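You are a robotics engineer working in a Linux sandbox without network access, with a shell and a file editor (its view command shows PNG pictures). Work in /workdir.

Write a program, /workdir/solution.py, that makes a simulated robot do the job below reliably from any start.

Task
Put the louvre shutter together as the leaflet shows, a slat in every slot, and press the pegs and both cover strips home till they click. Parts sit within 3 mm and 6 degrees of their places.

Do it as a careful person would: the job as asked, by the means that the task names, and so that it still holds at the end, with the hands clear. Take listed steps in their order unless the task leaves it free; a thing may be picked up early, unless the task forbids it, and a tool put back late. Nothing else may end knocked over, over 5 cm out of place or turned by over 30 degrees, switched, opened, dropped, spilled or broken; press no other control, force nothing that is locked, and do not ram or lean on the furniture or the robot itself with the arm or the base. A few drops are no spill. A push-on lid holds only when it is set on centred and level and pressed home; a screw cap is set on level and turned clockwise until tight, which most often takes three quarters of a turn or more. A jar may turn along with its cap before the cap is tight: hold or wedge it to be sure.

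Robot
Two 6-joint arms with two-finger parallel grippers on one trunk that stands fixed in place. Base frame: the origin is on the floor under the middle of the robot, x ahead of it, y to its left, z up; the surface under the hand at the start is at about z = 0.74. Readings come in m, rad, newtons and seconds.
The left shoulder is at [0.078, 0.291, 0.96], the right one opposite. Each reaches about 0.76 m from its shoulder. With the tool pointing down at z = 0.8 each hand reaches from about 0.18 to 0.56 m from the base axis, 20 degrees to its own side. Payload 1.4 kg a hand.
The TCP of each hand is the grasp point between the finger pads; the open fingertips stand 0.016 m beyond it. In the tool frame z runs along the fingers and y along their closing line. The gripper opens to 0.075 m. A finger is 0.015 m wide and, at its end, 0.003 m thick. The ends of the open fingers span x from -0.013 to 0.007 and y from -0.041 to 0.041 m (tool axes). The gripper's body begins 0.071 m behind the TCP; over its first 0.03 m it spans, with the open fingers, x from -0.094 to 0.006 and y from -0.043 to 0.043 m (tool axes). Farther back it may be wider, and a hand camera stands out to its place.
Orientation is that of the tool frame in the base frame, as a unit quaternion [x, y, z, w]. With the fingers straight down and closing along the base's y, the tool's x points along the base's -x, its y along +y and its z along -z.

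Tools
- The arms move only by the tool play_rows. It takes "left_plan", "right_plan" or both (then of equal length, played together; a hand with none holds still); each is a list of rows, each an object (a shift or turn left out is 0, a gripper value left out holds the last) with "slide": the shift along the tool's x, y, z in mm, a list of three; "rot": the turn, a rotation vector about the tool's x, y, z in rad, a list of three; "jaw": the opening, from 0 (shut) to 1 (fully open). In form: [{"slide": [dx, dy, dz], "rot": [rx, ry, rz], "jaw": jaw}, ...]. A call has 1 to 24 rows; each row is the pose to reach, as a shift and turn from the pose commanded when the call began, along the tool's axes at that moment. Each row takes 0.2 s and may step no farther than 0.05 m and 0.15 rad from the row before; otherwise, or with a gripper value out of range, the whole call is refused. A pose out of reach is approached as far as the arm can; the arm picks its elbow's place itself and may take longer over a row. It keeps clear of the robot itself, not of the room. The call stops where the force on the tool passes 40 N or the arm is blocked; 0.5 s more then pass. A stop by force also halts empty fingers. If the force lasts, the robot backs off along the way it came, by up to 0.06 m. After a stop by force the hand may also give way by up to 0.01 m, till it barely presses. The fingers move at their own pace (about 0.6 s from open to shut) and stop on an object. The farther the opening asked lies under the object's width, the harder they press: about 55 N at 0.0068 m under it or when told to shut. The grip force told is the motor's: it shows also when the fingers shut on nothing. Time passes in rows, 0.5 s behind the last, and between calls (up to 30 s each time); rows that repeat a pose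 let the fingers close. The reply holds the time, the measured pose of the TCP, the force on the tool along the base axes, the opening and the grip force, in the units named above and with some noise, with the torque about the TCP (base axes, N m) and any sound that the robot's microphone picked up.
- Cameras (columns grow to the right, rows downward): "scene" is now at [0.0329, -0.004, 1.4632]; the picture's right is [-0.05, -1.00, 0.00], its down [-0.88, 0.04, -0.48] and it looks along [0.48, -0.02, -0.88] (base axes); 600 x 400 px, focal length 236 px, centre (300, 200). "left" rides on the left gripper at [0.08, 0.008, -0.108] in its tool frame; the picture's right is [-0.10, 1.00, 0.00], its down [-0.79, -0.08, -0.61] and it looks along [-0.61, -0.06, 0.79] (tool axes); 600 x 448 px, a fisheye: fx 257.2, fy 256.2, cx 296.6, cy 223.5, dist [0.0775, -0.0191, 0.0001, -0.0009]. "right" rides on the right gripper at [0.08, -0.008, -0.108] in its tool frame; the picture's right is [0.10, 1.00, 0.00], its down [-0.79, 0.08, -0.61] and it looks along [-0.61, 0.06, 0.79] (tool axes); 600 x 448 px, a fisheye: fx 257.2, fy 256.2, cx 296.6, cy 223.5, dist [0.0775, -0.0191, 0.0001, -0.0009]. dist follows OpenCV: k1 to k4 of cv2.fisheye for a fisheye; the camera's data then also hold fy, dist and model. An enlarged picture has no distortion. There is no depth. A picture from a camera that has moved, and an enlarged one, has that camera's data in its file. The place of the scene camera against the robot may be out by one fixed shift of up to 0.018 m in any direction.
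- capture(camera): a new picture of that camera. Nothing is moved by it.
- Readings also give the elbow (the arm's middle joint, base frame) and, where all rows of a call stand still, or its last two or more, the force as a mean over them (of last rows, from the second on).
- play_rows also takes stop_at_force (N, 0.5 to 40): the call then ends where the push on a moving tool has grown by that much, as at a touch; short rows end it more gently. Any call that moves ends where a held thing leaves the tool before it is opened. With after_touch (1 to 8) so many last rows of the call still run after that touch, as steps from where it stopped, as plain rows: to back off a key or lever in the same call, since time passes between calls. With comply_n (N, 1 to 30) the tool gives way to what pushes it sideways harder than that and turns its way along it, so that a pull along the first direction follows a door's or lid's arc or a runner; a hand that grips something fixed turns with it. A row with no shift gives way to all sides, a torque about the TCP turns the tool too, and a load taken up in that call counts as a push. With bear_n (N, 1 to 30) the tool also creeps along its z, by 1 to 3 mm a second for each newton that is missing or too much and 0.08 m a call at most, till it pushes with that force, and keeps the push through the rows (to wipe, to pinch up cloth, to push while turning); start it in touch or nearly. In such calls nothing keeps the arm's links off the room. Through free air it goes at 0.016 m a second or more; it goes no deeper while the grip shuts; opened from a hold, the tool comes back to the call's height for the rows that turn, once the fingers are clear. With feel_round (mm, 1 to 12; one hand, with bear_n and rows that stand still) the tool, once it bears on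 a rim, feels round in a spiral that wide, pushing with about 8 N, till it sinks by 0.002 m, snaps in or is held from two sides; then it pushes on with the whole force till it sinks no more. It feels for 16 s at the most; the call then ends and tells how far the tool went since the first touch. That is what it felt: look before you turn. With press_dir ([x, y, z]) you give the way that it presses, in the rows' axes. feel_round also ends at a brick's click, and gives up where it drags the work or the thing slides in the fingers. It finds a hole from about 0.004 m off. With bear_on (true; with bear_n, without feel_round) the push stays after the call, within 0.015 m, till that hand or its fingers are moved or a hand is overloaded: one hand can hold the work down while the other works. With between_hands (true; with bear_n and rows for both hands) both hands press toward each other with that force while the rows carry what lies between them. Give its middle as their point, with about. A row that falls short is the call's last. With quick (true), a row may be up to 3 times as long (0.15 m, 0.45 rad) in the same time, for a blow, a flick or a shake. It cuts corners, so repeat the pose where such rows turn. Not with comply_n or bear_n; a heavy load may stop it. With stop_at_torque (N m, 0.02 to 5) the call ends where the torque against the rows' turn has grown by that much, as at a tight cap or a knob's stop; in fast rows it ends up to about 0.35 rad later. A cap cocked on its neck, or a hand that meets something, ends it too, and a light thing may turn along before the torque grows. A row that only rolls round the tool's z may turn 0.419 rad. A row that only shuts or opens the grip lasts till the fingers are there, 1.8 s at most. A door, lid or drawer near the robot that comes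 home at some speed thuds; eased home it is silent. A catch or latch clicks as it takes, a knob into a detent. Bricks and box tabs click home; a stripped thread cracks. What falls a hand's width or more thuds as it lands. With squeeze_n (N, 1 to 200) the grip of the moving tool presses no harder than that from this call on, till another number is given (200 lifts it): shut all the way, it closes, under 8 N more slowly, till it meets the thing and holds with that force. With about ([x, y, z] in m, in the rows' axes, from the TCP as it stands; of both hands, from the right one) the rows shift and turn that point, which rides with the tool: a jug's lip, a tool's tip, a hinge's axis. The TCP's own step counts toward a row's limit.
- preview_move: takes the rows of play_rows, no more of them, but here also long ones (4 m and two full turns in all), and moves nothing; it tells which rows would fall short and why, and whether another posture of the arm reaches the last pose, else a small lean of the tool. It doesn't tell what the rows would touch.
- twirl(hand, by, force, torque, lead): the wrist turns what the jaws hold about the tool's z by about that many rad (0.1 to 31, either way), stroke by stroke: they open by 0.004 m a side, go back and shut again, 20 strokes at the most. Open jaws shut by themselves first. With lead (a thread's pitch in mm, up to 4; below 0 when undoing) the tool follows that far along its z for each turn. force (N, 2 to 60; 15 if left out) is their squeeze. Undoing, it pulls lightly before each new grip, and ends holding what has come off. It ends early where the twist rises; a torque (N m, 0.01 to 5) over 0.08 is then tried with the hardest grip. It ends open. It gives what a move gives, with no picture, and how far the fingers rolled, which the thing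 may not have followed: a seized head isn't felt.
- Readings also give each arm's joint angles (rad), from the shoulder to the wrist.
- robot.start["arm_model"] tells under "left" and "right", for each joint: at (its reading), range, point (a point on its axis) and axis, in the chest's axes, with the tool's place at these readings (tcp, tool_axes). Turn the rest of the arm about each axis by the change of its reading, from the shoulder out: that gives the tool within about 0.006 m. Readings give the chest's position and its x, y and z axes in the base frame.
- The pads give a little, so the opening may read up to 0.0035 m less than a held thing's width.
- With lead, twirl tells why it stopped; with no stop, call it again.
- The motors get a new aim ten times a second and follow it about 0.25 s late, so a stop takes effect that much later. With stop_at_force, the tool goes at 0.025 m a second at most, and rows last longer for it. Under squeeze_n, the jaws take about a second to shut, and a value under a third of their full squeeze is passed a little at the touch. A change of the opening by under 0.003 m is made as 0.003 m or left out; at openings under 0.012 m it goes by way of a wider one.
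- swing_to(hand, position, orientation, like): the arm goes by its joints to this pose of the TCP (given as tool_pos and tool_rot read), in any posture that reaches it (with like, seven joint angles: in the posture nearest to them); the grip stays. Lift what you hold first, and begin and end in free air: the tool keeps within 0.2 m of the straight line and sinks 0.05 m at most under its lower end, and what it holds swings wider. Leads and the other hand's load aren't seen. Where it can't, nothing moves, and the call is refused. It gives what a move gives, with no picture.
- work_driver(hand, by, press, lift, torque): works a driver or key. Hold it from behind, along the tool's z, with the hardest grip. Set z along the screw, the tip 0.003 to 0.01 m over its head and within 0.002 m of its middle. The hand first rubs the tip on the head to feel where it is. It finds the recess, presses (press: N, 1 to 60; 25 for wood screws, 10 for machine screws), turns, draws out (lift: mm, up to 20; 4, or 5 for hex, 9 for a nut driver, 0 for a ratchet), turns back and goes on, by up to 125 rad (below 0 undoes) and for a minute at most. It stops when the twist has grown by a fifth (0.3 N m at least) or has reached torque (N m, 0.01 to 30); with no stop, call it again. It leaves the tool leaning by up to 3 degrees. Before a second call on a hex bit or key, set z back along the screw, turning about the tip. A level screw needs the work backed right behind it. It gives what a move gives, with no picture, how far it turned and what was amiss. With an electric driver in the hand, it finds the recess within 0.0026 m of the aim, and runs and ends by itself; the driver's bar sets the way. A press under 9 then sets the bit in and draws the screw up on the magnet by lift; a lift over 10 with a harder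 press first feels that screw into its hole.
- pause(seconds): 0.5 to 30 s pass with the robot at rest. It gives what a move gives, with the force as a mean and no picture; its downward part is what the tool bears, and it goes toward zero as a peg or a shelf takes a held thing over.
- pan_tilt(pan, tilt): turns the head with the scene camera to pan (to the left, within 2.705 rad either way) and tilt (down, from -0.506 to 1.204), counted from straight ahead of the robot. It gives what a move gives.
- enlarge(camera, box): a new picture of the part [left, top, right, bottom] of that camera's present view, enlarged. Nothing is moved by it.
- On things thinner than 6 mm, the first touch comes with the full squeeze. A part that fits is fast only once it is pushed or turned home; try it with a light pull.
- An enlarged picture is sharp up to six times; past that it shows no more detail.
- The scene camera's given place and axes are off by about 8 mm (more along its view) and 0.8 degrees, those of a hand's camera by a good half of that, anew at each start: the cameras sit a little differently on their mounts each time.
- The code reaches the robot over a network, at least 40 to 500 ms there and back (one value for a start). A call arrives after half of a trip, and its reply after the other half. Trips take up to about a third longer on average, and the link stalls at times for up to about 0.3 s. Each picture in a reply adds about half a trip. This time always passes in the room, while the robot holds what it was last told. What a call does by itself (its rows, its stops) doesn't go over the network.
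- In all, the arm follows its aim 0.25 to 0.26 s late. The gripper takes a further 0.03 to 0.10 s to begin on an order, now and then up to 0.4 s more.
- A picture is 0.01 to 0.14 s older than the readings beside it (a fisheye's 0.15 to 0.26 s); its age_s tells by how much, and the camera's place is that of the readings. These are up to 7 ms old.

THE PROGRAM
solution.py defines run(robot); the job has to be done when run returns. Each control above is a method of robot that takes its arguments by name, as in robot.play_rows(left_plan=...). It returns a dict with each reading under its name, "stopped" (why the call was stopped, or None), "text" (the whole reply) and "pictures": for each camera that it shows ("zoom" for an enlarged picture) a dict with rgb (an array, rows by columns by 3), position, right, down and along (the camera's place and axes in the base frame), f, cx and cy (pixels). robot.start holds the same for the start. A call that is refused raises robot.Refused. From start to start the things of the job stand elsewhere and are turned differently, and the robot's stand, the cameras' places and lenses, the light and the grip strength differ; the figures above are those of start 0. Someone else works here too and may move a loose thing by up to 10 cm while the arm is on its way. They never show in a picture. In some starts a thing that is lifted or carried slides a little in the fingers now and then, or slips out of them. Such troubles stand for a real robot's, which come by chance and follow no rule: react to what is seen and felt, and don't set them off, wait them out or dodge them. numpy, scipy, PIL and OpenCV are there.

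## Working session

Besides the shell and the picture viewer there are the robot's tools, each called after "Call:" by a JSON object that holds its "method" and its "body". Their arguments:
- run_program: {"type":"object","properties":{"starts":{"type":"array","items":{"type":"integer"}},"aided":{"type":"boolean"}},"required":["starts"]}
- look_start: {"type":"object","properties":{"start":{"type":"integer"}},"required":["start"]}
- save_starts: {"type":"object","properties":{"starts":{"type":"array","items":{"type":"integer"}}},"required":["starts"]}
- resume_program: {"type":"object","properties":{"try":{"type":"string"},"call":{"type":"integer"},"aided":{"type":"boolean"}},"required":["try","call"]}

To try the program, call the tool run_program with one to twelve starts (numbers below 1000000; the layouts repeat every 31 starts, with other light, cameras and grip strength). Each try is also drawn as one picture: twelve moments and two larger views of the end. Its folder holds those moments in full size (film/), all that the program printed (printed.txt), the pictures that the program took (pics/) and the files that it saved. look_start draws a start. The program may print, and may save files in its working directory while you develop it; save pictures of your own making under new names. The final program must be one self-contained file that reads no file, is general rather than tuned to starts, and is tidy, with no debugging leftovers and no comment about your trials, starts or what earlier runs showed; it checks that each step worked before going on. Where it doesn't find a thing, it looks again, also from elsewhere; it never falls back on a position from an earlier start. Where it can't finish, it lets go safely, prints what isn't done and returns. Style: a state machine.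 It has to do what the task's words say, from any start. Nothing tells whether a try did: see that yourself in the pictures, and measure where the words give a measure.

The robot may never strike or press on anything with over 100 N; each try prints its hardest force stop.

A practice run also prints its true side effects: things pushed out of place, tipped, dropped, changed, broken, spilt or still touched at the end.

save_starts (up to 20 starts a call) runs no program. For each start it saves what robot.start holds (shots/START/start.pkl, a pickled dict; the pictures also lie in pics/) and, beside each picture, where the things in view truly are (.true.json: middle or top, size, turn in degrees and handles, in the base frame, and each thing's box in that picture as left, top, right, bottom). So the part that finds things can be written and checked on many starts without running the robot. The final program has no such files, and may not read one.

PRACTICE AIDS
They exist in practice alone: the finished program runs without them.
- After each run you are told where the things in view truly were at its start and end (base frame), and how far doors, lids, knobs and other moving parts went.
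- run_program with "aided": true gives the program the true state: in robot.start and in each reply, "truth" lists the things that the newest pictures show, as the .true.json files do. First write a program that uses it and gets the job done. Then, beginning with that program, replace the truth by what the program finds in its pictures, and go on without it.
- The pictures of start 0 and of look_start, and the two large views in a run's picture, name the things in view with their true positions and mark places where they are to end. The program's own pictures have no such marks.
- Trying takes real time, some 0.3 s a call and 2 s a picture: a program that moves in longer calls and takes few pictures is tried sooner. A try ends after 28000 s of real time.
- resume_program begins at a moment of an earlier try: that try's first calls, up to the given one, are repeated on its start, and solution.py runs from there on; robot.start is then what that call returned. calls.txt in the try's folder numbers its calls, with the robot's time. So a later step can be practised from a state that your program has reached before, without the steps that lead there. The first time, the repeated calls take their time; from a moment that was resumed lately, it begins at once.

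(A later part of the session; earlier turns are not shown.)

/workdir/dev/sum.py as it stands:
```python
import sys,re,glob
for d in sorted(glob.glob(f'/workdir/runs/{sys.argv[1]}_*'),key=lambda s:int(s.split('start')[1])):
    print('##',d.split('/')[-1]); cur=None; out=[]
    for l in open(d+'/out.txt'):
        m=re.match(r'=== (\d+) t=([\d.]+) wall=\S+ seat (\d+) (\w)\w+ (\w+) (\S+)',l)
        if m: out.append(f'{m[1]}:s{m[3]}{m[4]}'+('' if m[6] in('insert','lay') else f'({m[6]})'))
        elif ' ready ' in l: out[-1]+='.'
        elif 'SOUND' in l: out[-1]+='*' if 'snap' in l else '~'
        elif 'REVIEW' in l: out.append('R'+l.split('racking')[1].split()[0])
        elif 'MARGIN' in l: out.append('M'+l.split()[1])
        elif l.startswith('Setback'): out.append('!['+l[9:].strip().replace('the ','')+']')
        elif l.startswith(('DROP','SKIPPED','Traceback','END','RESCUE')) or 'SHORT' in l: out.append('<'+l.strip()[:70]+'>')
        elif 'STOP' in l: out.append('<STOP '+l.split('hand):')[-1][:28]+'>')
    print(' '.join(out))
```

Call:
{"method": "run_program", "body": {"starts": [53,54,55,57,31,50,52,58,59,38,44,45]}}

```text
start 53: the program ran to its end; ended at 1684 s after 950 calls; force stops 0; side effects: lv strip is still touched; picture: runs/039_start53/film.png
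truly, at the start (base frame, m): slotted stile middle [0.463, -0.038, 0.756], turned 167.0 degrees; slotted stile middle [0.59, -0.463, 0.756], turned -13.0 degrees; tenoned rail middle [0.527, -0.266, 0.756], turned -117.0 degrees; tenoned rail middle [0.485, -0.368, 0.756], turned -89.0 degrees; louvre slat middle [0.325, 0.158, 0.768], turned 1.0 degrees; louvre slat middle [0.358, 0.158, 0.768], turned 1.0 degrees; louvre slat middle [0.391, 0.159, 0.768], turned 1.0 degrees; louvre slat middle [0.424, 0.159, 0.768], turned 1.0 degrees; louvre slat middle [0.457, 0.159, 0.768], turned 1.0 degrees; louvre slat middle [0.49, 0.16, 0.768], turned 1.0 degrees; louvre slat middle [0.523, 0.16, 0.768], turned 1.0 degrees; louvre slat middle [0.556, 0.161, 0.768], turned 1.0 degrees; louvre slat middle [0.589, 0.161, 0.768], turned 1.0 degrees; walnut peg middle [0.347, -0.261, 0.765], turned 82.0 degrees; walnut peg middle [0.343, -0.292, 0.765], turned 82.0 degrees; walnut peg middle [0.338, -0.324, 0.765], turned 82.0 degrees
truly, at the end (base frame, m): slotted stile middle [0.387, -0.177, 0.756], turned 111.0 degrees; slotted stile middle [0.533, -0.12, 0.756], turned 112.0 degrees; tenoned rail middle [0.51, -0.276, 0.756], turned -69.0 degrees; tenoned rail middle [0.41, -0.021, 0.756], turned -69.0 degrees; louvre slat middle [0.424, -0.056, 0.757], turned 111.0 degrees; louvre slat middle [0.433, -0.079, 0.757], turned 111.0 degrees; louvre slat middle [0.442, -0.102, 0.757], turned 111.0 degrees; louvre slat middle [0.452, -0.125, 0.757], turned 111.0 degrees; louvre slat middle [0.46, -0.149, 0.757], turned 111.0 degrees; louvre slat middle [0.469, -0.172, 0.757], turned 111.0 degrees; louvre slat middle [0.479, -0.195, 0.757], turned -69.0 degrees; louvre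 slat middle [0.487, -0.219, 0.757], turned 111.0 degrees; louvre slat middle [0.497, -0.242, 0.757], turned 111.0 degrees; walnut peg middle [0.579, -0.249, 0.764], turned -87.0 degrees; walnut peg middle [0.441, -0.303, 0.764], turned 74.0 degrees; walnut peg middle [0.479, 0.006, 0.764], turned -68.0 degrees

start 54: the program ran to its end; ended at 1403 s after 828 calls; force stops 0; side effects: none; picture: runs/039_start54/film.png
truly, at the start (base frame, m): slotted stile middle [0.512, -0.099, 0.756], turned 8.0 degrees; slotted stile middle [0.467, -0.365, 0.756], turned -1.0 degrees; tenoned rail middle [0.378, 0.069, 0.756], turned -30.0 degrees; tenoned rail middle [0.491, -0.242, 0.756], turned -107.0 degrees; louvre slat middle [0.374, 0.241, 0.768], turned 1.0 degrees; louvre slat middle [0.407, 0.242, 0.768], turned 1.0 degrees; louvre slat middle [0.44, 0.243, 0.768], turned 1.0 degrees; louvre slat middle [0.473, 0.243, 0.768], turned 1.0 degrees; louvre slat middle [0.506, 0.244, 0.768], turned 1.0 degrees; louvre slat middle [0.539, 0.244, 0.768], turned 1.0 degrees; louvre slat middle [0.572, 0.245, 0.768], turned 1.0 degrees; louvre slat middle [0.605, 0.246, 0.768], turned 1.0 degrees; louvre slat middle [0.638, 0.246, 0.768], turned 1.0 degrees; walnut peg middle [0.311, -0.181, 0.765], turned 94.0 degrees; walnut peg middle [0.313, -0.213, 0.765], turned 94.0 degrees; walnut peg middle [0.315, -0.245, 0.765], turned 94.0 degrees
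truly, at the end (base frame, m): slotted stile middle [0.409, -0.138, 0.756], turned 129.0 degrees; slotted stile middle [0.529, -0.037, 0.756], turned 129.0 degrees; tenoned rail middle [0.382, 0.018, 0.756], turned 130.0 degrees; tenoned rail middle [0.556, -0.193, 0.756], turned -50.0 degrees; louvre slat middle [0.406, -0.01, 0.757], turned 130.0 degrees; louvre slat middle [0.421, -0.03, 0.757], turned -50.0 degrees; louvre slat middle [0.438, -0.049, 0.757], turned 130.0 degrees; louvre slat middle [0.453, -0.068, 0.757], turned 130.0 degrees; louvre slat middle [0.469, -0.088, 0.757], turned 130.0 degrees; louvre slat middle [0.485, -0.107, 0.757], turned 130.0 degrees; louvre slat middle [0.501, -0.127, 0.757], turned 130.0 degrees; louvre slat middle [0.517, -0.145, 0.757], turned 130.0 degrees; louvre slat middle [0.533, -0.165, 0.757], turned 130.0 degrees; walnut peg middle [0.613, -0.146, 0.764], turned 149.0 degrees; walnut peg middle [0.499, -0.241, 0.764], turned 71.0 degrees; walnut peg middle [0.439, 0.066, 0.764], turned 90.0 degrees

start 55: the program ran to its end; ended at 1317 s after 323 calls; force stops 0; side effects: none; picture: runs/039_start55/film.png
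truly, at the start (base frame, m): slotted stile middle [0.557, -0.069, 0.756], turned -95.0 degrees; slotted stile middle [0.454, -0.384, 0.756], turned -9.0 degrees; tenoned rail middle [0.353, -0.002, 0.756], turned 47.0 degrees; tenoned rail middle [0.421, -0.188, 0.756], turned -56.0 degrees; louvre slat middle [0.341, 0.256, 0.768], turned -3.0 degrees; louvre slat middle [0.374, 0.254, 0.768], turned -3.0 degrees; louvre slat middle [0.407, 0.252, 0.768], turned -3.0 degrees; louvre slat middle [0.439, 0.25, 0.768], turned -3.0 degrees; louvre slat middle [0.472, 0.249, 0.768], turned -3.0 degrees; louvre slat middle [0.505, 0.247, 0.768], turned -3.0 degrees; louvre slat middle [0.538, 0.245, 0.768], turned -3.0 degrees; louvre slat middle [0.571, 0.244, 0.768], turned -3.0 degrees; louvre slat middle [0.604, 0.242, 0.768], turned -3.0 degrees; walnut peg middle [0.266, -0.2, 0.765], turned 88.0 degrees; walnut peg middle [0.264, -0.232, 0.765], turned 88.0 degrees; walnut peg middle [0.263, -0.264, 0.765], turned 88.0 degrees
truly, at the end (base frame, m): slotted stile middle [0.317, -0.129, 0.756], turned 111.0 degrees; slotted stile middle [0.465, -0.262, 0.758], turned 31.0 degrees; tenoned rail middle [0.341, 0.027, 0.756], turned 111.0 degrees; tenoned rail middle [0.439, -0.227, 0.756], turned -67.0 degrees; louvre slat middle [0.341, 0.256, 0.768], turned -3.0 degrees; louvre slat middle [0.374, 0.254, 0.768], turned -3.0 degrees; louvre slat middle [0.407, 0.252, 0.768], turned -3.0 degrees; louvre slat middle [0.439, 0.25, 0.768], turned -3.0 degrees; louvre slat middle [0.472, 0.249, 0.768], turned -3.0 degrees; louvre slat middle [0.505, 0.247, 0.768], turned -3.0 degrees; louvre slat middle [0.538, 0.245, 0.768], turned -3.0 degrees; louvre slat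 middle [0.571, 0.244, 0.768], turned -3.0 degrees; louvre slat middle [0.604, 0.242, 0.768], turned -3.0 degrees; walnut peg middle [0.266, -0.2, 0.765], turned 88.0 degrees; walnut peg middle [0.264, -0.232, 0.765], turned 88.0 degrees; walnut peg middle [0.263, -0.264, 0.765], turned 88.0 degrees

start 57: the program ran to its end; ended at 1670 s after 864 calls; force stops 0; side effects: none; picture: runs/039_start57/film.png
truly, at the start (base frame, m): slotted stile middle [0.428, 0.013, 0.756], turned 74.0 degrees; slotted stile middle [0.5, -0.366, 0.756], turned 4.0 degrees; tenoned rail middle [0.608, -0.033, 0.756], turned 106.0 degrees; tenoned rail middle [0.599, -0.247, 0.756], turned -78.0 degrees; louvre slat middle [0.432, 0.252, 0.768], turned 8.0 degrees; louvre slat middle [0.465, 0.257, 0.768], turned 8.0 degrees; louvre slat middle [0.497, 0.261, 0.768], turned 8.0 degrees; louvre slat middle [0.53, 0.266, 0.768], turned 8.0 degrees; louvre slat middle [0.563, 0.271, 0.768], turned 8.0 degrees; louvre slat middle [0.595, 0.276, 0.768], turned 8.0 degrees; louvre slat middle [0.628, 0.281, 0.768], turned 8.0 degrees; louvre slat middle [0.661, 0.286, 0.768], turned 8.0 degrees; louvre slat middle [0.693, 0.291, 0.768], turned 8.0 degrees; walnut peg middle [0.368, -0.195, 0.765], turned 113.0 degrees; walnut peg middle [0.381, -0.224, 0.765], turned 113.0 degrees; walnut peg middle [0.394, -0.254, 0.765], turned 113.0 degrees
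truly, at the end (base frame, m): slotted stile middle [0.359, 0.007, 0.756], turned 89.0 degrees; slotted stile middle [0.516, 0.004, 0.756], turned 89.0 degrees; tenoned rail middle [0.439, 0.142, 0.756], turned 89.0 degrees; tenoned rail middle [0.437, -0.132, 0.756], turned -91.0 degrees; louvre slat middle [0.438, 0.105, 0.757], turned 89.0 degrees; louvre slat middle [0.439, 0.08, 0.757], turned 89.0 degrees; louvre slat middle [0.438, 0.055, 0.757], turned 89.0 degrees; louvre slat middle [0.438, 0.03, 0.757], turned -91.0 degrees; louvre slat middle [0.437, 0.005, 0.757], turned -91.0 degrees; louvre slat middle [0.438, -0.02, 0.757], turned -91.0 degrees; louvre slat middle [0.437, -0.045, 0.757], turned -91.0 degrees; louvre slat middle [0.436, -0.07, 0.757], turned -91.0 degrees; louvre slat middle [0.436, -0.095, 0.757], turned -91.0 degrees; walnut peg middle [0.365, 0.144, 0.764], turned 150.0 degrees; walnut peg middle [0.513, 0.141, 0.764], turned 170.0 degrees; walnut peg middle [0.362, -0.13, 0.764], turned -33.0 degrees

start 31: the program ran to its end; ended at 1218 s after 745 calls; force stops 0; side effects: none; picture: runs/039_start31/film.png
truly, at the start (base frame, m): slotted stile middle [0.308, -0.033, 0.756], turned -86.0 degrees; slotted stile middle [0.387, -0.454, 0.756], turned 1.0 degrees; tenoned rail middle [0.458, -0.167, 0.756], turned -4.0 degrees; tenoned rail middle [0.508, -0.011, 0.756], turned 78.0 degrees; louvre slat middle [0.274, 0.231, 0.768], turned -5.0 degrees; louvre slat middle [0.307, 0.228, 0.768], turned -5.0 degrees; louvre slat middle [0.34, 0.225, 0.768], turned -5.0 degrees; louvre slat middle [0.373, 0.223, 0.768], turned -5.0 degrees; louvre slat middle [0.406, 0.22, 0.768], turned -5.0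 degrees; louvre slat middle [0.439, 0.217, 0.768], turned -5.0 degrees; louvre slat middle [0.472, 0.214, 0.768], turned -5.0 degrees; louvre slat middle [0.505, 0.211, 0.768], turned -5.0 degrees; louvre slat middle [0.537, 0.209, 0.768], turned -5.0 degrees; walnut peg middle [0.33, -0.258, 0.765], turned 100.0 degrees; walnut peg middle [0.335, -0.29, 0.765], turned 100.0 degrees; walnut peg middle [0.341, -0.321, 0.765], turned 100.0 degrees
truly, at the end (base frame, m): slotted stile middle [0.279, -0.101, 0.756], turned 103.0 degrees; slotted stile middle [0.432, -0.065, 0.756], turned 103.0 degrees; tenoned rail middle [0.385, -0.216, 0.756], turned -77.0 degrees; tenoned rail middle [0.326, 0.051, 0.756], turned 103.0 degrees; louvre slat middle [0.334, 0.015, 0.757], turned 103.0 degrees; louvre slat middle [0.34, -0.01, 0.757], turned 103.0 degrees; louvre slat middle [0.346, -0.034, 0.757], turned 103.0 degrees; louvre slat middle [0.351, -0.058, 0.757], turned 103.0 degrees; louvre slat middle [0.357, -0.083, 0.757], turned 103.0 degrees; louvre slat middle [0.361, -0.107, 0.757], turned 103.0 degrees; louvre slat middle [0.367, -0.132, 0.757], turned -77.0 degrees; louvre slat middle [0.372, -0.156, 0.757], turned -77.0 degrees; louvre slat middle [0.377, -0.181, 0.757], turned -77.0 degrees; walnut peg middle [0.254, 0.034, 0.764], turned 2.0 degrees; walnut peg middle [0.398, 0.068, 0.764], turned -41.0 degrees; walnut peg middle [0.313, -0.233, 0.764], turned 122.0 degrees

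start 50: the program ran to its end; ended at 1064 s after 620 calls; force stops 0; side effects: none; picture: runs/039_start50/film.png
truly, at the start (base frame, m): slotted stile middle [0.344, -0.036, 0.756], turned -61.0 degrees; slotted stile middle [0.502, -0.377, 0.756], turned 12.0 degrees; tenoned rail middle [0.538, 0.024, 0.756], turned 38.0 degrees; tenoned rail middle [0.452, -0.257, 0.756], turned -64.0 degrees; louvre slat middle [0.317, 0.2, 0.768], turned 4.0 degrees; louvre slat middle [0.35, 0.202, 0.768], turned 4.0 degrees; louvre slat middle [0.383, 0.205, 0.768], turned 4.0 degrees; louvre slat middle [0.416, 0.207, 0.768], turned 4.0 degrees; louvre slat middle [0.448, 0.21, 0.768], turned 4.0 degrees; louvre slat middle [0.481, 0.212, 0.768], turned 4.0 degrees; louvre slat middle [0.514, 0.215, 0.768], turned 4.0 degrees; louvre slat middle [0.547, 0.217, 0.768], turned 4.0 degrees; louvre slat middle [0.58, 0.22, 0.768], turned 4.0 degrees; walnut peg middle [0.267, -0.264, 0.765], turned 108.0 degrees; walnut peg middle [0.277, -0.294, 0.765], turned 108.0 degrees; walnut peg middle [0.287, -0.325, 0.765], turned 108.0 degrees
truly, at the end (base frame, m): slotted stile middle [0.317, -0.114, 0.756], turned 101.0 degrees; slotted stile middle [0.471, -0.084, 0.756], turned 101.0 degrees; tenoned rail middle [0.368, 0.035, 0.756], turned 101.0 degrees; tenoned rail middle [0.42, -0.234, 0.756], turned -79.0 degrees; louvre slat middle [0.375, -0.001, 0.757], turned 101.0 degrees; louvre slat middle [0.38, -0.026, 0.757], turned 101.0 degrees; louvre slat middle [0.386, -0.05, 0.757], turned 101.0 degrees; louvre slat middle [0.389, -0.075, 0.757], turned 101.0 degrees; louvre slat middle [0.395, -0.1, 0.757], turned 101.0 degrees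; louvre slat middle [0.4, -0.124, 0.757], turned 101.0 degrees; louvre slat middle [0.404, -0.149, 0.757], turned -79.0 degrees; louvre slat middle [0.408, -0.173, 0.757], turned -79.0 degrees; louvre slat middle [0.413, -0.198, 0.757], turned -79.0 degrees; walnut peg middle [0.493, -0.22, 0.764], turned 22.0 degrees; walnut peg middle [0.347, -0.248, 0.764], turned -119.0 degrees; walnut peg middle [0.441, 0.05, 0.764], turned 80.0 degrees

start 52: the program ran to its end; ended at 1359 s after 769 calls; force stops 0; side effects: none; picture: runs/039_start52/film.png
truly, at the start (base frame, m): slotted stile middle [0.536, 0.025, 0.756], turned 176.0 degrees; slotted stile middle [0.506, -0.471, 0.756], turned -15.0 degrees; tenoned rail middle [0.484, -0.129, 0.756], turned -169.0 degrees; tenoned rail middle [0.576, -0.277, 0.756], turned -80.0 degrees; louvre slat middle [0.408, 0.183, 0.768], turned -7.0 degrees; louvre slat middle [0.441, 0.179, 0.768], turned -7.0 degrees; louvre slat middle [0.474, 0.175, 0.768], turned -7.0 degrees; louvre slat middle [0.506, 0.171, 0.768], turned -7.0 degrees; louvre slat middle [0.539, 0.167, 0.768], turned -7.0 degrees; louvre slat middle [0.572, 0.164, 0.768], turned -7.0 degrees; louvre slat middle [0.605, 0.16, 0.768], turned -7.0 degrees; louvre slat middle [0.637, 0.156, 0.768], turned -7.0 degrees; louvre slat middle [0.67, 0.152, 0.768], turned -7.0 degrees; walnut peg middle [0.411, -0.256, 0.765], turned 96.0 degrees; walnut peg middle [0.415, -0.288, 0.765], turned 96.0 degrees; walnut peg middle [0.418, -0.32, 0.765], turned 96.0 degrees
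truly, at the end (base frame, m): slotted stile middle [0.427, -0.134, 0.756], turned 112.0 degrees; slotted stile middle [0.572, -0.077, 0.756], turned 111.0 degrees; tenoned rail middle [0.449, 0.022, 0.756], turned -69.0 degrees; tenoned rail middle [0.55, -0.233, 0.756], turned -69.0 degrees; louvre slat middle [0.462, -0.013, 0.757], turned 112.0 degrees; louvre slat middle [0.473, -0.035, 0.757], turned 112.0 degrees; louvre slat middle [0.482, -0.059, 0.757], turned -68.0 degrees; louvre slat middle [0.491, -0.082, 0.757], turned -68.0 degrees; louvre slat middle [0.5, -0.106, 0.757], turned -68.0 degrees; louvre slat middle [0.509, -0.129, 0.757], turned -68.0 degrees; louvre slat middle [0.517, -0.152, 0.757], turned -68.0 degrees; louvre slat middle [0.527, -0.175, 0.757], turned -68.0 degrees; louvre slat middle [0.536, -0.199, 0.757], turned 112.0 degrees; walnut peg middle [0.38, -0.005, 0.764], turned -48.0 degrees; walnut peg middle [0.518, 0.049, 0.764], turned 132.0 degrees; walnut peg middle [0.481, -0.26, 0.764], turned 111.0 degrees

start 58: the program ran to its end; ended at 1302 s after 717 calls; force stops 0; side effects: none; picture: runs/039_start58/film.png
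truly, at the start (base frame, m): slotted stile middle [0.642, -0.117, 0.756], turned -100.0 degrees; slotted stile middle [0.616, -0.384, 0.756], turned 179.0 degrees; tenoned rail middle [0.485, -0.067, 0.756], turned 142.0 degrees; tenoned rail middle [0.58, -0.314, 0.756], turned -85.0 degrees; louvre slat middle [0.406, 0.179, 0.768], turned -6.0 degrees; louvre slat middle [0.439, 0.176, 0.768], turned -6.0 degrees; louvre slat middle [0.472, 0.172, 0.768], turned -6.0 degrees; louvre slat middle [0.505, 0.169, 0.768], turned -6.0 degrees; louvre slat middle [0.538, 0.166, 0.768], turned -6.0 degrees; louvre slat middle [0.57, 0.162, 0.768], turned -6.0 degrees; louvre slat middle [0.603, 0.159, 0.768], turned -6.0 degrees; louvre slat middle [0.636, 0.156, 0.768], turned -6.0 degrees; louvre slat middle [0.669, 0.152, 0.768], turned -6.0 degrees; walnut peg middle [0.377, -0.221, 0.765], turned 96.0 degrees; walnut peg middle [0.381, -0.253, 0.765], turned 96.0 degrees; walnut peg middle [0.384, -0.285, 0.765], turned 96.0 degrees
truly, at the end (base frame, m): slotted stile middle [0.429, -0.157, 0.756], turned 114.0 degrees; slotted stile middle [0.572, -0.093, 0.756], turned 114.0 degrees; tenoned rail middle [0.445, 0.0, 0.756], turned 114.0 degrees; tenoned rail middle [0.556, -0.25, 0.756], turned -66.0 degrees; louvre slat middle [0.46, -0.034, 0.757], turned 114.0 degrees; louvre slat middle [0.47, -0.057, 0.757], turned 114.0 degrees; louvre slat middle [0.481, -0.079, 0.757], turned -66.0 degrees; louvre slat middle [0.491, -0.102, 0.757], turned -66.0 degrees; louvre slat middle [0.501, -0.125, 0.757], turned -66.0 degrees; louvre slat middle [0.512, -0.147, 0.757], turned -66.0 degrees; louvre slat middle [0.521, -0.171, 0.757], turned 114.0 degrees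; louvre slat middle [0.531, -0.194, 0.757], turned 114.0 degrees; louvre slat middle [0.541, -0.217, 0.757], turned 114.0 degrees; walnut peg middle [0.377, -0.03, 0.764], turned 134.0 degrees; walnut peg middle [0.624, -0.22, 0.764], turned 66.0 degrees; walnut peg middle [0.488, -0.28, 0.764], turned 93.0 degrees

start 59: the program ran to its end; ended at 1273 s after 663 calls; force stops 0; side effects: none; picture: runs/039_start59/film.png
truly, at the start (base frame, m): slotted stile middle [0.551, -0.115, 0.756], turned -91.0 degrees; slotted stile middle [0.413, -0.383, 0.756], turned -2.0 degrees; tenoned rail middle [0.334, -0.451, 0.756], turned 89.0 degrees; tenoned rail middle [0.452, -0.027, 0.756], turned 5.0 degrees; louvre slat middle [0.329, 0.197, 0.768], turned -2.0 degrees; louvre slat middle [0.362, 0.196, 0.768], turned -2.0 degrees; louvre slat middle [0.395, 0.195, 0.768], turned -2.0 degrees; louvre slat middle [0.428, 0.194, 0.768], turned -2.0 degrees; louvre slat middle [0.461, 0.193, 0.768], turned -2.0 degrees; louvre slat middle [0.494, 0.192, 0.768], turned -2.0 degrees; louvre slat middle [0.527, 0.191, 0.768], turned -2.0 degrees; louvre slat middle [0.56, 0.19, 0.768], turned -2.0 degrees; louvre slat middle [0.593, 0.189, 0.768], turned -2.0 degrees; walnut peg middle [0.413, -0.182, 0.765], turned 97.0 degrees; walnut peg middle [0.416, -0.214, 0.765], turned 97.0 degrees; walnut peg middle [0.42, -0.246, 0.765], turned 97.0 degrees
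truly, at the end (base frame, m): slotted stile middle [0.421, -0.142, 0.756], turned 151.0 degrees; slotted stile middle [0.498, -0.005, 0.756], turned 151.0 degrees; tenoned rail middle [0.578, -0.141, 0.756], turned 150.0 degrees; tenoned rail middle [0.34, -0.006, 0.756], turned -30.0 degrees; louvre slat middle [0.373, -0.024, 0.757], turned -30.0 degrees; louvre slat middle [0.395, -0.037, 0.757], turned -30.0 degrees; louvre slat middle [0.416, -0.049, 0.757], turned -30.0 degrees; louvre slat middle [0.438, -0.061, 0.757], turned -30.0 degrees; louvre slat middle [0.46, -0.073, 0.757], turned -30.0 degrees; louvre slat middle [0.481, -0.086, 0.757], turned -30.0 degrees; louvre slat middle [0.503, -0.098, 0.757], turned 150.0 degrees; louvre slat middle [0.524, -0.111, 0.757], turned 150.0 degrees; louvre slat middle [0.546, -0.124, 0.757], turned 150.0 degrees; walnut peg middle [0.542, -0.206, 0.764], turned -90.0 degrees; walnut peg middle [0.615, -0.076, 0.764], turned 70.0 degrees; walnut peg middle [0.377, 0.059, 0.764], turned -28.0 degrees

start 38: the program ran to its end; ended at 1307 s after 705 calls; force stops 0; side effects: none; picture: runs/039_start38/film.png
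truly, at the start (base frame, m): slotted stile middle [0.315, -0.089, 0.756], turned 91.0 degrees; slotted stile middle [0.567, -0.47, 0.756], turned 4.0 degrees; tenoned rail middle [0.459, -0.273, 0.756], turned -177.0 degrees; tenoned rail middle [0.577, -0.13, 0.756], turned 18.0 degrees; louvre slat middle [0.34, 0.153, 0.768], turned 4.0 degrees; louvre slat middle [0.373, 0.156, 0.768], turned 4.0 degrees; louvre slat middle [0.406, 0.158, 0.768], turned 4.0 degrees; louvre slat middle [0.439, 0.161, 0.768], turned 4.0 degrees; louvre slat middle [0.472, 0.163, 0.768], turned 4.0 degrees; louvre slat middle [0.505, 0.166, 0.768], turned 4.0 degrees; louvre slat middle [0.538, 0.168, 0.768], turned 4.0 degrees; louvre slat middle [0.571, 0.171, 0.768], turned 4.0 degrees; louvre slat middle [0.603, 0.173, 0.768], turned 4.0 degrees; walnut peg middle [0.349, -0.317, 0.765], turned 79.0 degrees; walnut peg middle [0.343, -0.348, 0.765], turned 79.0 degrees; walnut peg middle [0.337, -0.38, 0.765], turned 79.0 degrees
truly, at the end (base frame, m): slotted stile middle [0.315, -0.108, 0.756], turned 90.0 degrees; slotted stile middle [0.471, -0.106, 0.756], turned 91.0 degrees; tenoned rail middle [0.394, -0.244, 0.756], turned -89.0 degrees; tenoned rail middle [0.392, 0.03, 0.756], turned 91.0 degrees; louvre slat middle [0.392, -0.007, 0.757], turned 91.0 degrees; louvre slat middle [0.392, -0.032, 0.757], turned 91.0 degrees; louvre slat middle [0.392, -0.057, 0.757], turned 91.0 degrees; louvre slat middle [0.392, -0.082, 0.757], turned 91.0 degrees; louvre slat middle [0.393, -0.107, 0.757], turned 91.0 degrees; louvre slat middle [0.393, -0.132, 0.757], turned 91.0 degrees; louvre slat middle [0.393, -0.157, 0.757], turned -89.0 degrees; louvre slat middle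 [0.394, -0.182, 0.757], turned -89.0 degrees; louvre slat middle [0.393, -0.207, 0.757], turned -89.0 degrees; walnut peg middle [0.317, 0.029, 0.764], turned -29.0 degrees; walnut peg middle [0.32, -0.245, 0.764], turned -70.0 degrees; walnut peg middle [0.469, -0.243, 0.764], turned -71.0 degrees

start 44: the program ran to its end; ended at 1728 s after 1004 calls; force stops 0; side effects: lv strip is still touched; picture: runs/039_start44/film.png
truly, at the start (base frame, m): slotted stile middle [0.554, -0.085, 0.756], turned -92.0 degrees; slotted stile middle [0.55, -0.471, 0.756], turned 166.0 degrees; tenoned rail middle [0.646, -0.086, 0.756], turned -180.0 degrees; tenoned rail middle [0.424, -0.079, 0.756], turned 172.0 degrees; louvre slat middle [0.382, 0.178, 0.768], turned -6.0 degrees; louvre slat middle [0.415, 0.175, 0.768], turned -6.0 degrees; louvre slat middle [0.448, 0.171, 0.768], turned -6.0 degrees; louvre slat middle [0.481, 0.168, 0.768], turned -6.0 degrees; louvre slat middle [0.513, 0.165, 0.768], turned -6.0 degrees; louvre slat middle [0.546, 0.162, 0.768], turned -6.0 degrees; louvre slat middle [0.579, 0.158, 0.768], turned -6.0 degrees; louvre slat middle [0.612, 0.155, 0.768], turned -6.0 degrees; louvre slat middle [0.645, 0.152, 0.768], turned -6.0 degrees; walnut peg middle [0.327, -0.193, 0.765], turned 106.0 degrees; walnut peg middle [0.336, -0.223, 0.765], turned 106.0 degrees; walnut peg middle [0.345, -0.254, 0.765], turned 106.0 degrees
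truly, at the end (base frame, m): slotted stile middle [0.443, -0.208, 0.756], turned 141.0 degrees; slotted stile middle [0.543, -0.087, 0.756], turned 141.0 degrees; tenoned rail middle [0.599, -0.234, 0.756], turned 140.0 degrees; tenoned rail middle [0.387, -0.061, 0.756], turned 140.0 degrees; louvre slat middle [0.415, -0.085, 0.757], turned -40.0 degrees; louvre slat middle [0.434, -0.101, 0.757], turned -40.0 degrees; louvre slat middle [0.454, -0.117, 0.757], turned -40.0 degrees; louvre slat middle [0.473, -0.133, 0.757], turned -40.0 degrees; louvre slat middle [0.493, -0.148, 0.757], turned 140.0 degrees; louvre slat middle [0.512, -0.164, 0.757], turned 140.0 degrees; louvre slat middle [0.532, -0.179, 0.757], turned -40.0 degrees; louvre slat middle [0.551, -0.195, 0.757], turned -40.0 degrees; louvre slat middle [0.57, -0.211, 0.757], turned -40.0 degrees; walnut peg middle [0.339, -0.118, 0.764], turned 121.0 degrees; walnut peg middle [0.434, -0.004, 0.764], turned -59.0 degrees; walnut peg middle [0.552, -0.291, 0.764], turned 121.0 degrees

start 45: the program ran to its end; ended at 1637 s after 902 calls; force stops 0; side effects: none; picture: runs/039_start45/film.png
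truly, at the start (base frame, m): slotted stile middle [0.631, -0.093, 0.756], turned -95.0 degrees; slotted stile middle [0.686, -0.451, 0.756], turned 154.0 degrees; tenoned rail middle [0.4, -0.056, 0.756], turned -180.0 degrees; tenoned rail middle [0.509, -0.025, 0.756], turned 163.0 degrees; louvre slat middle [0.386, 0.171, 0.768], turned -3.0 degrees; louvre slat middle [0.419, 0.169, 0.768], turned -3.0 degrees; louvre slat middle [0.452, 0.167, 0.768], turned -3.0 degrees; louvre slat middle [0.484, 0.165, 0.768], turned -3.0 degrees; louvre slat middle [0.517, 0.164, 0.768], turned -3.0 degrees; louvre slat middle [0.55, 0.162, 0.768], turned -3.0 degrees; louvre slat middle [0.583, 0.16, 0.768], turned -3.0 degrees; louvre slat middle [0.616, 0.158, 0.768], turned -3.0 degrees; louvre slat middle [0.649, 0.156, 0.768], turned -3.0 degrees; walnut peg middle [0.408, -0.2, 0.765], turned 69.0 degrees; walnut peg middle [0.397, -0.23, 0.765], turned 69.0 degrees; walnut peg middle [0.385, -0.26, 0.765], turned 69.0 degrees
truly, at the end (base frame, m): slotted stile middle [0.456, -0.165, 0.756], turned 122.0 degrees; slotted stile middle [0.588, -0.08, 0.756], turned 122.0 degrees; tenoned rail middle [0.595, -0.238, 0.756], turned 123.0 degrees; tenoned rail middle [0.449, -0.007, 0.756], turned -57.0 degrees; louvre slat middle [0.469, -0.038, 0.757], turned 123.0 degrees; louvre slat middle [0.482, -0.059, 0.757], turned 123.0 degrees; louvre slat middle [0.496, -0.08, 0.757], turned 123.0 degrees; louvre slat middle [0.508, -0.102, 0.757], turned 123.0 degrees; louvre slat middle [0.522, -0.123, 0.757], turned -57.0 degrees; louvre slat middle [0.535, -0.144, 0.757], turned 123.0 degrees; louvre slat middle [0.548, -0.165, 0.757], turned 123.0 degrees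; louvre slat middle [0.562, -0.187, 0.757], turned 123.0 degrees; louvre slat middle [0.575, -0.207, 0.757], turned 123.0 degrees; walnut peg middle [0.658, -0.198, 0.764], turned 82.0 degrees; walnut peg middle [0.533, -0.278, 0.764], turned -120.0 degrees; walnut peg middle [0.511, 0.034, 0.764], turned 62.0 degrees
```

```bash
cd /workdir; cp -r src src_039; python3 dev/sum.py 039 2>&1 | cut -c1-260 | head -120
```

```text
## 039_start31
18:s0r 35:s1l. 72:s2r <[87] SHORT ["rm can: row 6 (row 6: the arm would meet the robot's body>. 108:s3r.. 149:s4r.* <[170] SHORT ["arm can: row 3 (row 3: the arm would meet the robot's bo> 174:s5r..... 208:s5l(mend) 237:s5l(tamp)* 248:s6r..* 273:s7r..* 302:s8l
## 039_start38
18:s0r 33:s1l. 69:s2r. 104:s3r.. 156:s4r..* 183:s5r...* 212:s6r..* 238:s7r....* 267:s8l.. 290:s9l..... 330:s10l...... 365:s11l... 388:s12l. 407:s13l........... ![slat does not enter its seat] 493:s13l.... 533:s14l. 552:s15l.. 573:s16l...... 630:s16l(tamp) R0.6
## 039_start44
18:s0r(rake) 27:s0r(lay!) ![rail is not where it was expected] 34:s0r 51:s1l... 92:s2r. 128:s3r.... 168:s4r.....* 206:s5r...* 233:s6r....* 262:s7r.* 284:s8l(draw) 297:s8l.. 319:s9l. 338:s10l(draw) 350:s10l.. 382:s10r(tamp) 392:s11l.. 422:s12l. 443:s13l. 462:s1
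## 039_start45
18:s0r(lay!) 34:s0r 51:s1l.. 92:s2r... 133:s3r(lay!) 149:s3l.. 231:s4r.* 255:s5r....* 285:s6r...* 314:s7r..* 339:s8l(draw) 352:s8l. 373:s9l. 394:s10l(draw) 405:s10l. 429:s11l...... 484:s11l(tamp) 492:s12l........ 539:s12l(tamp) 548:s13l.......... 599:s13l(tamp
## 039_start50
18:s0r ![stile is not where it was expected] 25:s0r 41:s1l. 76:s2r. 111:s3r. 160:s4r.* 184:s5r......* 218:s6r....* 247:s7r..* 272:s8l. 293:s8r(tamp) 302:s9l. 323:s10l.. 344:s11l...... 393:s11l(tamp) 401:s12l. 425:s12l(tamp) 433:s13l.. 455:s13l(tamp) 463:s14l..
## 039_start52
18:s0l 33:s1l.. 71:s2r. 106:s3r(lay!) 122:s3l.. 204:s4r..* 231:s5r.* 255:s6r..* 278:s7r.* 301:s8l(draw) 314:s8l... 339:s9l. 359:s10l.. 383:s11l(draw) 395:s11l............ 474:s12l.... 511:s13l....... 580:s14l. 600:s15l..... 649:s16l. 670:s16l(tamp) R3.0 682:s1
## 039_start53
M0.0 18:s0r 34:s1r.. 67:s2r. 101:s3r.. 146:s4r.* 171:s5r.* 197:s6r.* 219:s7r.* 240:s8l. 262:s8r(tamp) 272:s9l.. 298:s9r(tamp) 308:s10l.... 336:s11l... 363:s11l(tamp) 371:s12l..... 423:s13l.. 446:s14l. 467:s15l. 487:s16l.... 526:s16l(tamp) R3.5 536:s17r(square)
## 039_start54
23:s0r(lay!) 39:s0r 55:s1l. 92:s2r. 128:s3r(lay!) 144:s3l. 218:s4r....* 247:s5r..* 272:s6r...* 299:s7r.* 326:s8l(draw) 339:s8l.... 366:s8r(tamp) 378:s9l............. ![slat does not enter its seat] 477:s9l.. 491:s10l(draw) 502:s10l. 523:s11l.. 546:s12l. 567:s1
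## 039_start55
18:s0r(lay!) ![rail is not where it was expected] 24:s0r 40:s1l. 76:s2r. 111:s3r <STOP  the held thing left the too> ![right hand was stopped on its way] <DROP stile [ 470.2 -228.6  872. ]> ![not found: stile] ![not found: stile] 201:s3r ![stile is not where i
## 039_start57
18:s0l ![stile is not where it was expected] 25:s0r 41:s1l.. 82:s2r.. 120:s3r <STOP  the held thing left the too> ![right hand was stopped on its way] <DROP stile [ 598.  -185.6  808.3]> 136:s3r.. 177:s4r......* 215:s5l...* 245:s6r.....* 280:s7r.* 305:s8l(draw
## 039_start58
18:s0r(lay!) 34:s0r ![stile is not where it was expected] 43:s0r(rake) 52:s0r 68:s1r. 98:s2r. 132:s3r(lay!) 148:s3l.. 188:s4r....* 216:s5r....* 247:s6r..* 272:s7r..* <STOP  the arm was blocked; the co> 300:s8l(draw) 313:s8l. 335:s9l. 357:s9r(tamp) 367:s10l.. 3
## 039_start59
18:s0r(lay!) 34:s0r 50:s1l. 90:s2r. 127:s3r........ 187:s4r.* 211:s5r.* 236:s6r..* 262:s7r.* <STOP  the arm was blocked; the co> 286:s8l....... 337:s8r(tamp) 347:s9l....... 397:s9l(tamp) 405:s10l.. 432:s10l(tamp) 440:s11l.. 461:s12l.. 482:s12l(tamp) 490:s13l..
```

```bash
cd /workdir; python3 dev/sum.py 039 2>&1 | cut -c200-1800; for s in 53 54 55 57 31 50 52 58 59 38 44 45; do echo $s $(tail -n 3 runs/039_start$s/out.txt | cut -c1-100); done
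```

```text
.. 208:s5l(mend) 237:s5l(tamp)* 248:s6r..* 273:s7r..* 302:s8l. 322:s9l... 345:s9l(tamp) 353:s10l..... 400:s10l(tamp) 408:s11l. 429:s11l(tamp) 437:s12l.... 484:s12l(tamp) 492:s13l. 515:s13l(tamp) 523:s14l. 544:s14l(tamp) 552:s15l. 572:s15l(tamp) 580:s16l..... 630:s16l(tamp) R2.2 641:s17l(square) R1.7 657:s17l... 679:s17r(tamp)* 689:s18l... 731:s18r(tamp)* R1.6 <END [1, 1, 1, 1, 1, 1, 1, 1, 1, 1, 1, 1, 1, 1, 1, 1, 1, 1, 1]>

l.... 533:s14l. 552:s15l.. 573:s16l...... 630:s16l(tamp) R0.6 641:s17l. 658:s17r(tamp)* 668:s18l.... 693:s18r(tamp)* R0.3 <END [1, 1, 1, 1, 1, 1, 1, 1, 1, 1, 1, 1, 1, 1, 1, 1, 1, 1, 1]>

0:s10l.. 382:s10r(tamp) 392:s11l.. 422:s12l. 443:s13l. 462:s14l................. ![slat does not enter its seat] 568:s14l.... 588:s14l(tamp) 596:s15l. 615:s16l. 637:s16l(tamp) 647:s16l(tamp) 657:s16l(tamp) ![slat does not go home] 680:s16r........ ![slat is not seen in its seat] 759:s16l(tamp) R-0.9 769:s8r(tamp) R-0.9 781:s17l........... ![strip does not enter its seat] 890:s17l................. ![strip does not enter its seat] <END [1, 1, 1, 1, 1, 1, 1, 1, 1, 1, 1, 1, 1, 1, 1, 1, 1, 0, 0]>

:s12l........ 539:s12l(tamp) 548:s13l.......... 599:s13l(tamp) 607:s14l. 628:s15l... 653:s15l(tamp) 661:s16l.. 686:s16l(tamp) R0.9 697:s17l.. 717:s17r(tamp)* 727:s18l...... 772:s18r(tamp) ![strip does not go home] 796:s18l ![strip is not where it was expected] 811:s18l ![fingers do not get round strip] 837:s18l ![strip is not where it was expected] 852:s18l ![strip is not where it was expected] 867:s18l ![strip is not where it was expected] 882:s18l ![strip is not where it was expected] 897:s18l ![strip is not where it was expected] <END [1, 1, 1, 1, 1, 1, 1, 1, 1, 1, 1, 1, 1, 1, 1, 1, 1, 1, 0]>

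401:s12l. 425:s12l(tamp) 433:s13l.. 455:s13l(tamp) 463:s14l... 493:s15l. 514:s15l(tamp) 522:s16l. 540:s16l(tamp) R0.6 550:s17l.. 570:s17r(tamp)* 581:s18l... 606:s18r(tamp)* R0.6 <END [1, 1, 1, 1, 1, 1, 1, 1, 1, 1, 1, 1, 1, 1, 1, 1, 1, 1, 1]>

 580:s14l. 600:s15l..... 649:s16l. 670:s16l(tamp) R3.0 682:s17r(square) R0.0 699:s17l.... 724:s17r(tamp)* 734:s18l.. 755:s18r(tamp)* <STOP  the arm was blocked (hand o> R0.4 <END [1, 1, 1, 1, 1, 1, 1, 1, 1, 1, 1, 1, 1, 1, 1, 1, 1, 1, 1]>

. 467:s15l. 487:s16l.... 526:s16l(tamp) R3.5 536:s17r(square) R-2.4 555:s17r(square) R-0.8 571:s17l.. 591:s17r(tamp)* 601:s18l............ 675:s18r(tamp) ![strip does not go home] M-8.0 ![no hand can bring a strip to its place] 712:s18r.................. ![strip does not enter its seat] 839:s18r............. ![strip does not enter its seat] <END [1, 1, 1, 1, 1, 1, 1, 1, 1, 1, 1, 1, 1, 1, 1, 1, 1, 1, 0]>

77:s9l.. 491:s10l(draw) 502:s10l. 523:s11l.. 546:s12l. 567:s12l(tamp) 575:s13l. 596:s13l(tamp) 605:s14l.... 647:s14l(tamp) 655:s15l... 691:s16l.. 719:s16l(tamp) R1.1 729:s17l.... 752:s17r(tamp)* 762:s18l........ 814:s18r(tamp)* R1.2 <END [1, 1, 1, 1, 1, 1, 1, 1, 1, 1, 1, 1, 1, 1, 1, 1, 1, 1, 1]>

nd: stile] ![not found: stile] 201:s3r ![stile is not where it was expected] ![not found: stile] ![not found: stile] 285:s3r ![stile is not where it was expected] ![not found: stile] <END [1, 1, 1, 0, 0, 0, 0, 0, 0, 0, 0, 0, 0, 0, 0, 0, 0, 0, 0]>

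7:s4r......* 215:s5l...* 245:s6r.....* 280:s7r.* 305:s8l(draw) 317:s8l..... 358:s9l......... 420:s10l........ 480:s11l(draw) 491:s11l.. 513:s11l(tamp) 521:s12l.. 542:s13l........... ![slat does not enter its seat] 628:s13l.... 646:s13l(tamp) 654:s14l.... 692:s15l... 715:s15l(tamp) 723:s16l..... 762:s16l(tamp) R2.3 773:s17r(square) R-1.2 792:s17l... 814:s17l(tamp)* 823:s18l.... 849:s18r(tamp)* R-1.1 <END [1, 1, 1, 1, 1, 1, 1, 1, 1, 1, 1, 1, 1, 1, 1, 1, 1, 1, 1]>

o> 300:s8l(draw) 313:s8l. 335:s9l. 357:s9r(tamp) 367:s10l.. 399:s11l(draw) 410:s11l.... 460:s11l(tamp) 468:s12l.. 490:s12l(tamp) 498:s13l... 523:s13l(tamp) 531:s14l..... 581:s14l(tamp) 589:s15l... 615:s15l(tamp) 623:s16l.. 645:s16l(tamp) R0.3 655:s17l. 674:s17r(tamp)* 684:s18l. 703:s18r(tamp)* R0.3 <END [1, 1, 1, 1, 1, 1, 1, 1, 1, 1, 1, 1, 1, 1, 1, 1, 1, 1, 1]>

32:s10l(tamp) 440:s11l.. 461:s12l.. 482:s12l(tamp) 490:s13l.. 511:s14l. 530:s15l.... 563:s15l(tamp) 572:s16l. 590:s16l(tamp) R0.5 600:s17l.. 619:s17r(tamp)* 629:s18l.. 649:s18r(tamp)* R0.4 <END [1, 1, 1, 1, 1, 1, 1, 1, 1, 1, 1, 1, 1, 1, 1, 1, 1, 1, 1]>
53 946 SURVEY 8 s; missing [] wider0.92>0.94 stile:0.96/270/0.6 stile:0.94/318/0.7 rail:0.97/113/0.2 ra END [1, 1, 1, 1, 1, 1, 1, 1, 1, 1, 1, 1, 1, 1, 1, 1, 1, 1, 0] wall calls/pics [3437. 787.] cpu 361
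54 The shutter is together. END [1, 1, 1, 1, 1, 1, 1, 1, 1, 1, 1, 1, 1, 1, 1, 1, 1, 1, 1] wall calls/pics [2882. 649.] cpu 261
55 Not done: 1 x stile, 4 x peg, 9 x slat, 2 x strip END [1, 1, 1, 0, 0, 0, 0, 0, 0, 0, 0, 0, 0, 0, 0, 0, 0, 0, 0] wall calls/pics [1421. 444.] cpu 760
57 The shutter is together. END [1, 1, 1, 1, 1, 1, 1, 1, 1, 1, 1, 1, 1, 1, 1, 1, 1, 1, 1] wall calls/pics [2973. 933.] cpu 189
31 The shutter is together. END [1, 1, 1, 1, 1, 1, 1, 1, 1, 1, 1, 1, 1, 1, 1, 1, 1, 1, 1] wall calls/pics [2278. 621.] cpu 140
50 The shutter is together. END [1, 1, 1, 1, 1, 1, 1, 1, 1, 1, 1, 1, 1, 1, 1, 1, 1, 1, 1] wall calls/pics [1860. 535.] cpu 144
52 The shutter is together. END [1, 1, 1, 1, 1, 1, 1, 1, 1, 1, 1, 1, 1, 1, 1, 1, 1, 1, 1] wall calls/pics [2584. 704.] cpu 137
58 The shutter is together. END [1, 1, 1, 1, 1, 1, 1, 1, 1, 1, 1, 1, 1, 1, 1, 1, 1, 1, 1] wall calls/pics [2444. 619.] cpu 177
59 The shutter is together. END [1, 1, 1, 1, 1, 1, 1, 1, 1, 1, 1, 1, 1, 1, 1, 1, 1, 1, 1] wall calls/pics [2228. 607.] cpu 123
38 The shutter is together. END [1, 1, 1, 1, 1, 1, 1, 1, 1, 1, 1, 1, 1, 1, 1, 1, 1, 1, 1] wall calls/pics [2368. 763.] cpu 140
44 1000 SURVEY 8 s; missing [] wider0.93>0.94 stile:0.96/336/0.3 stile:0.96/324/0.8 rail:0.92/117/0.1 r END [1, 1, 1, 1, 1, 1, 1, 1, 1, 1, 1, 1, 1, 1, 1, 1, 1, 0, 0] wall calls/pics [3639. 922.] cpu 242
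45 Not done: 1 x strip END [1, 1, 1, 1, 1, 1, 1, 1, 1, 1, 1, 1, 1, 1, 1, 1, 1, 1, 0] wall calls/pics [3132. 725.] cpu 342
```

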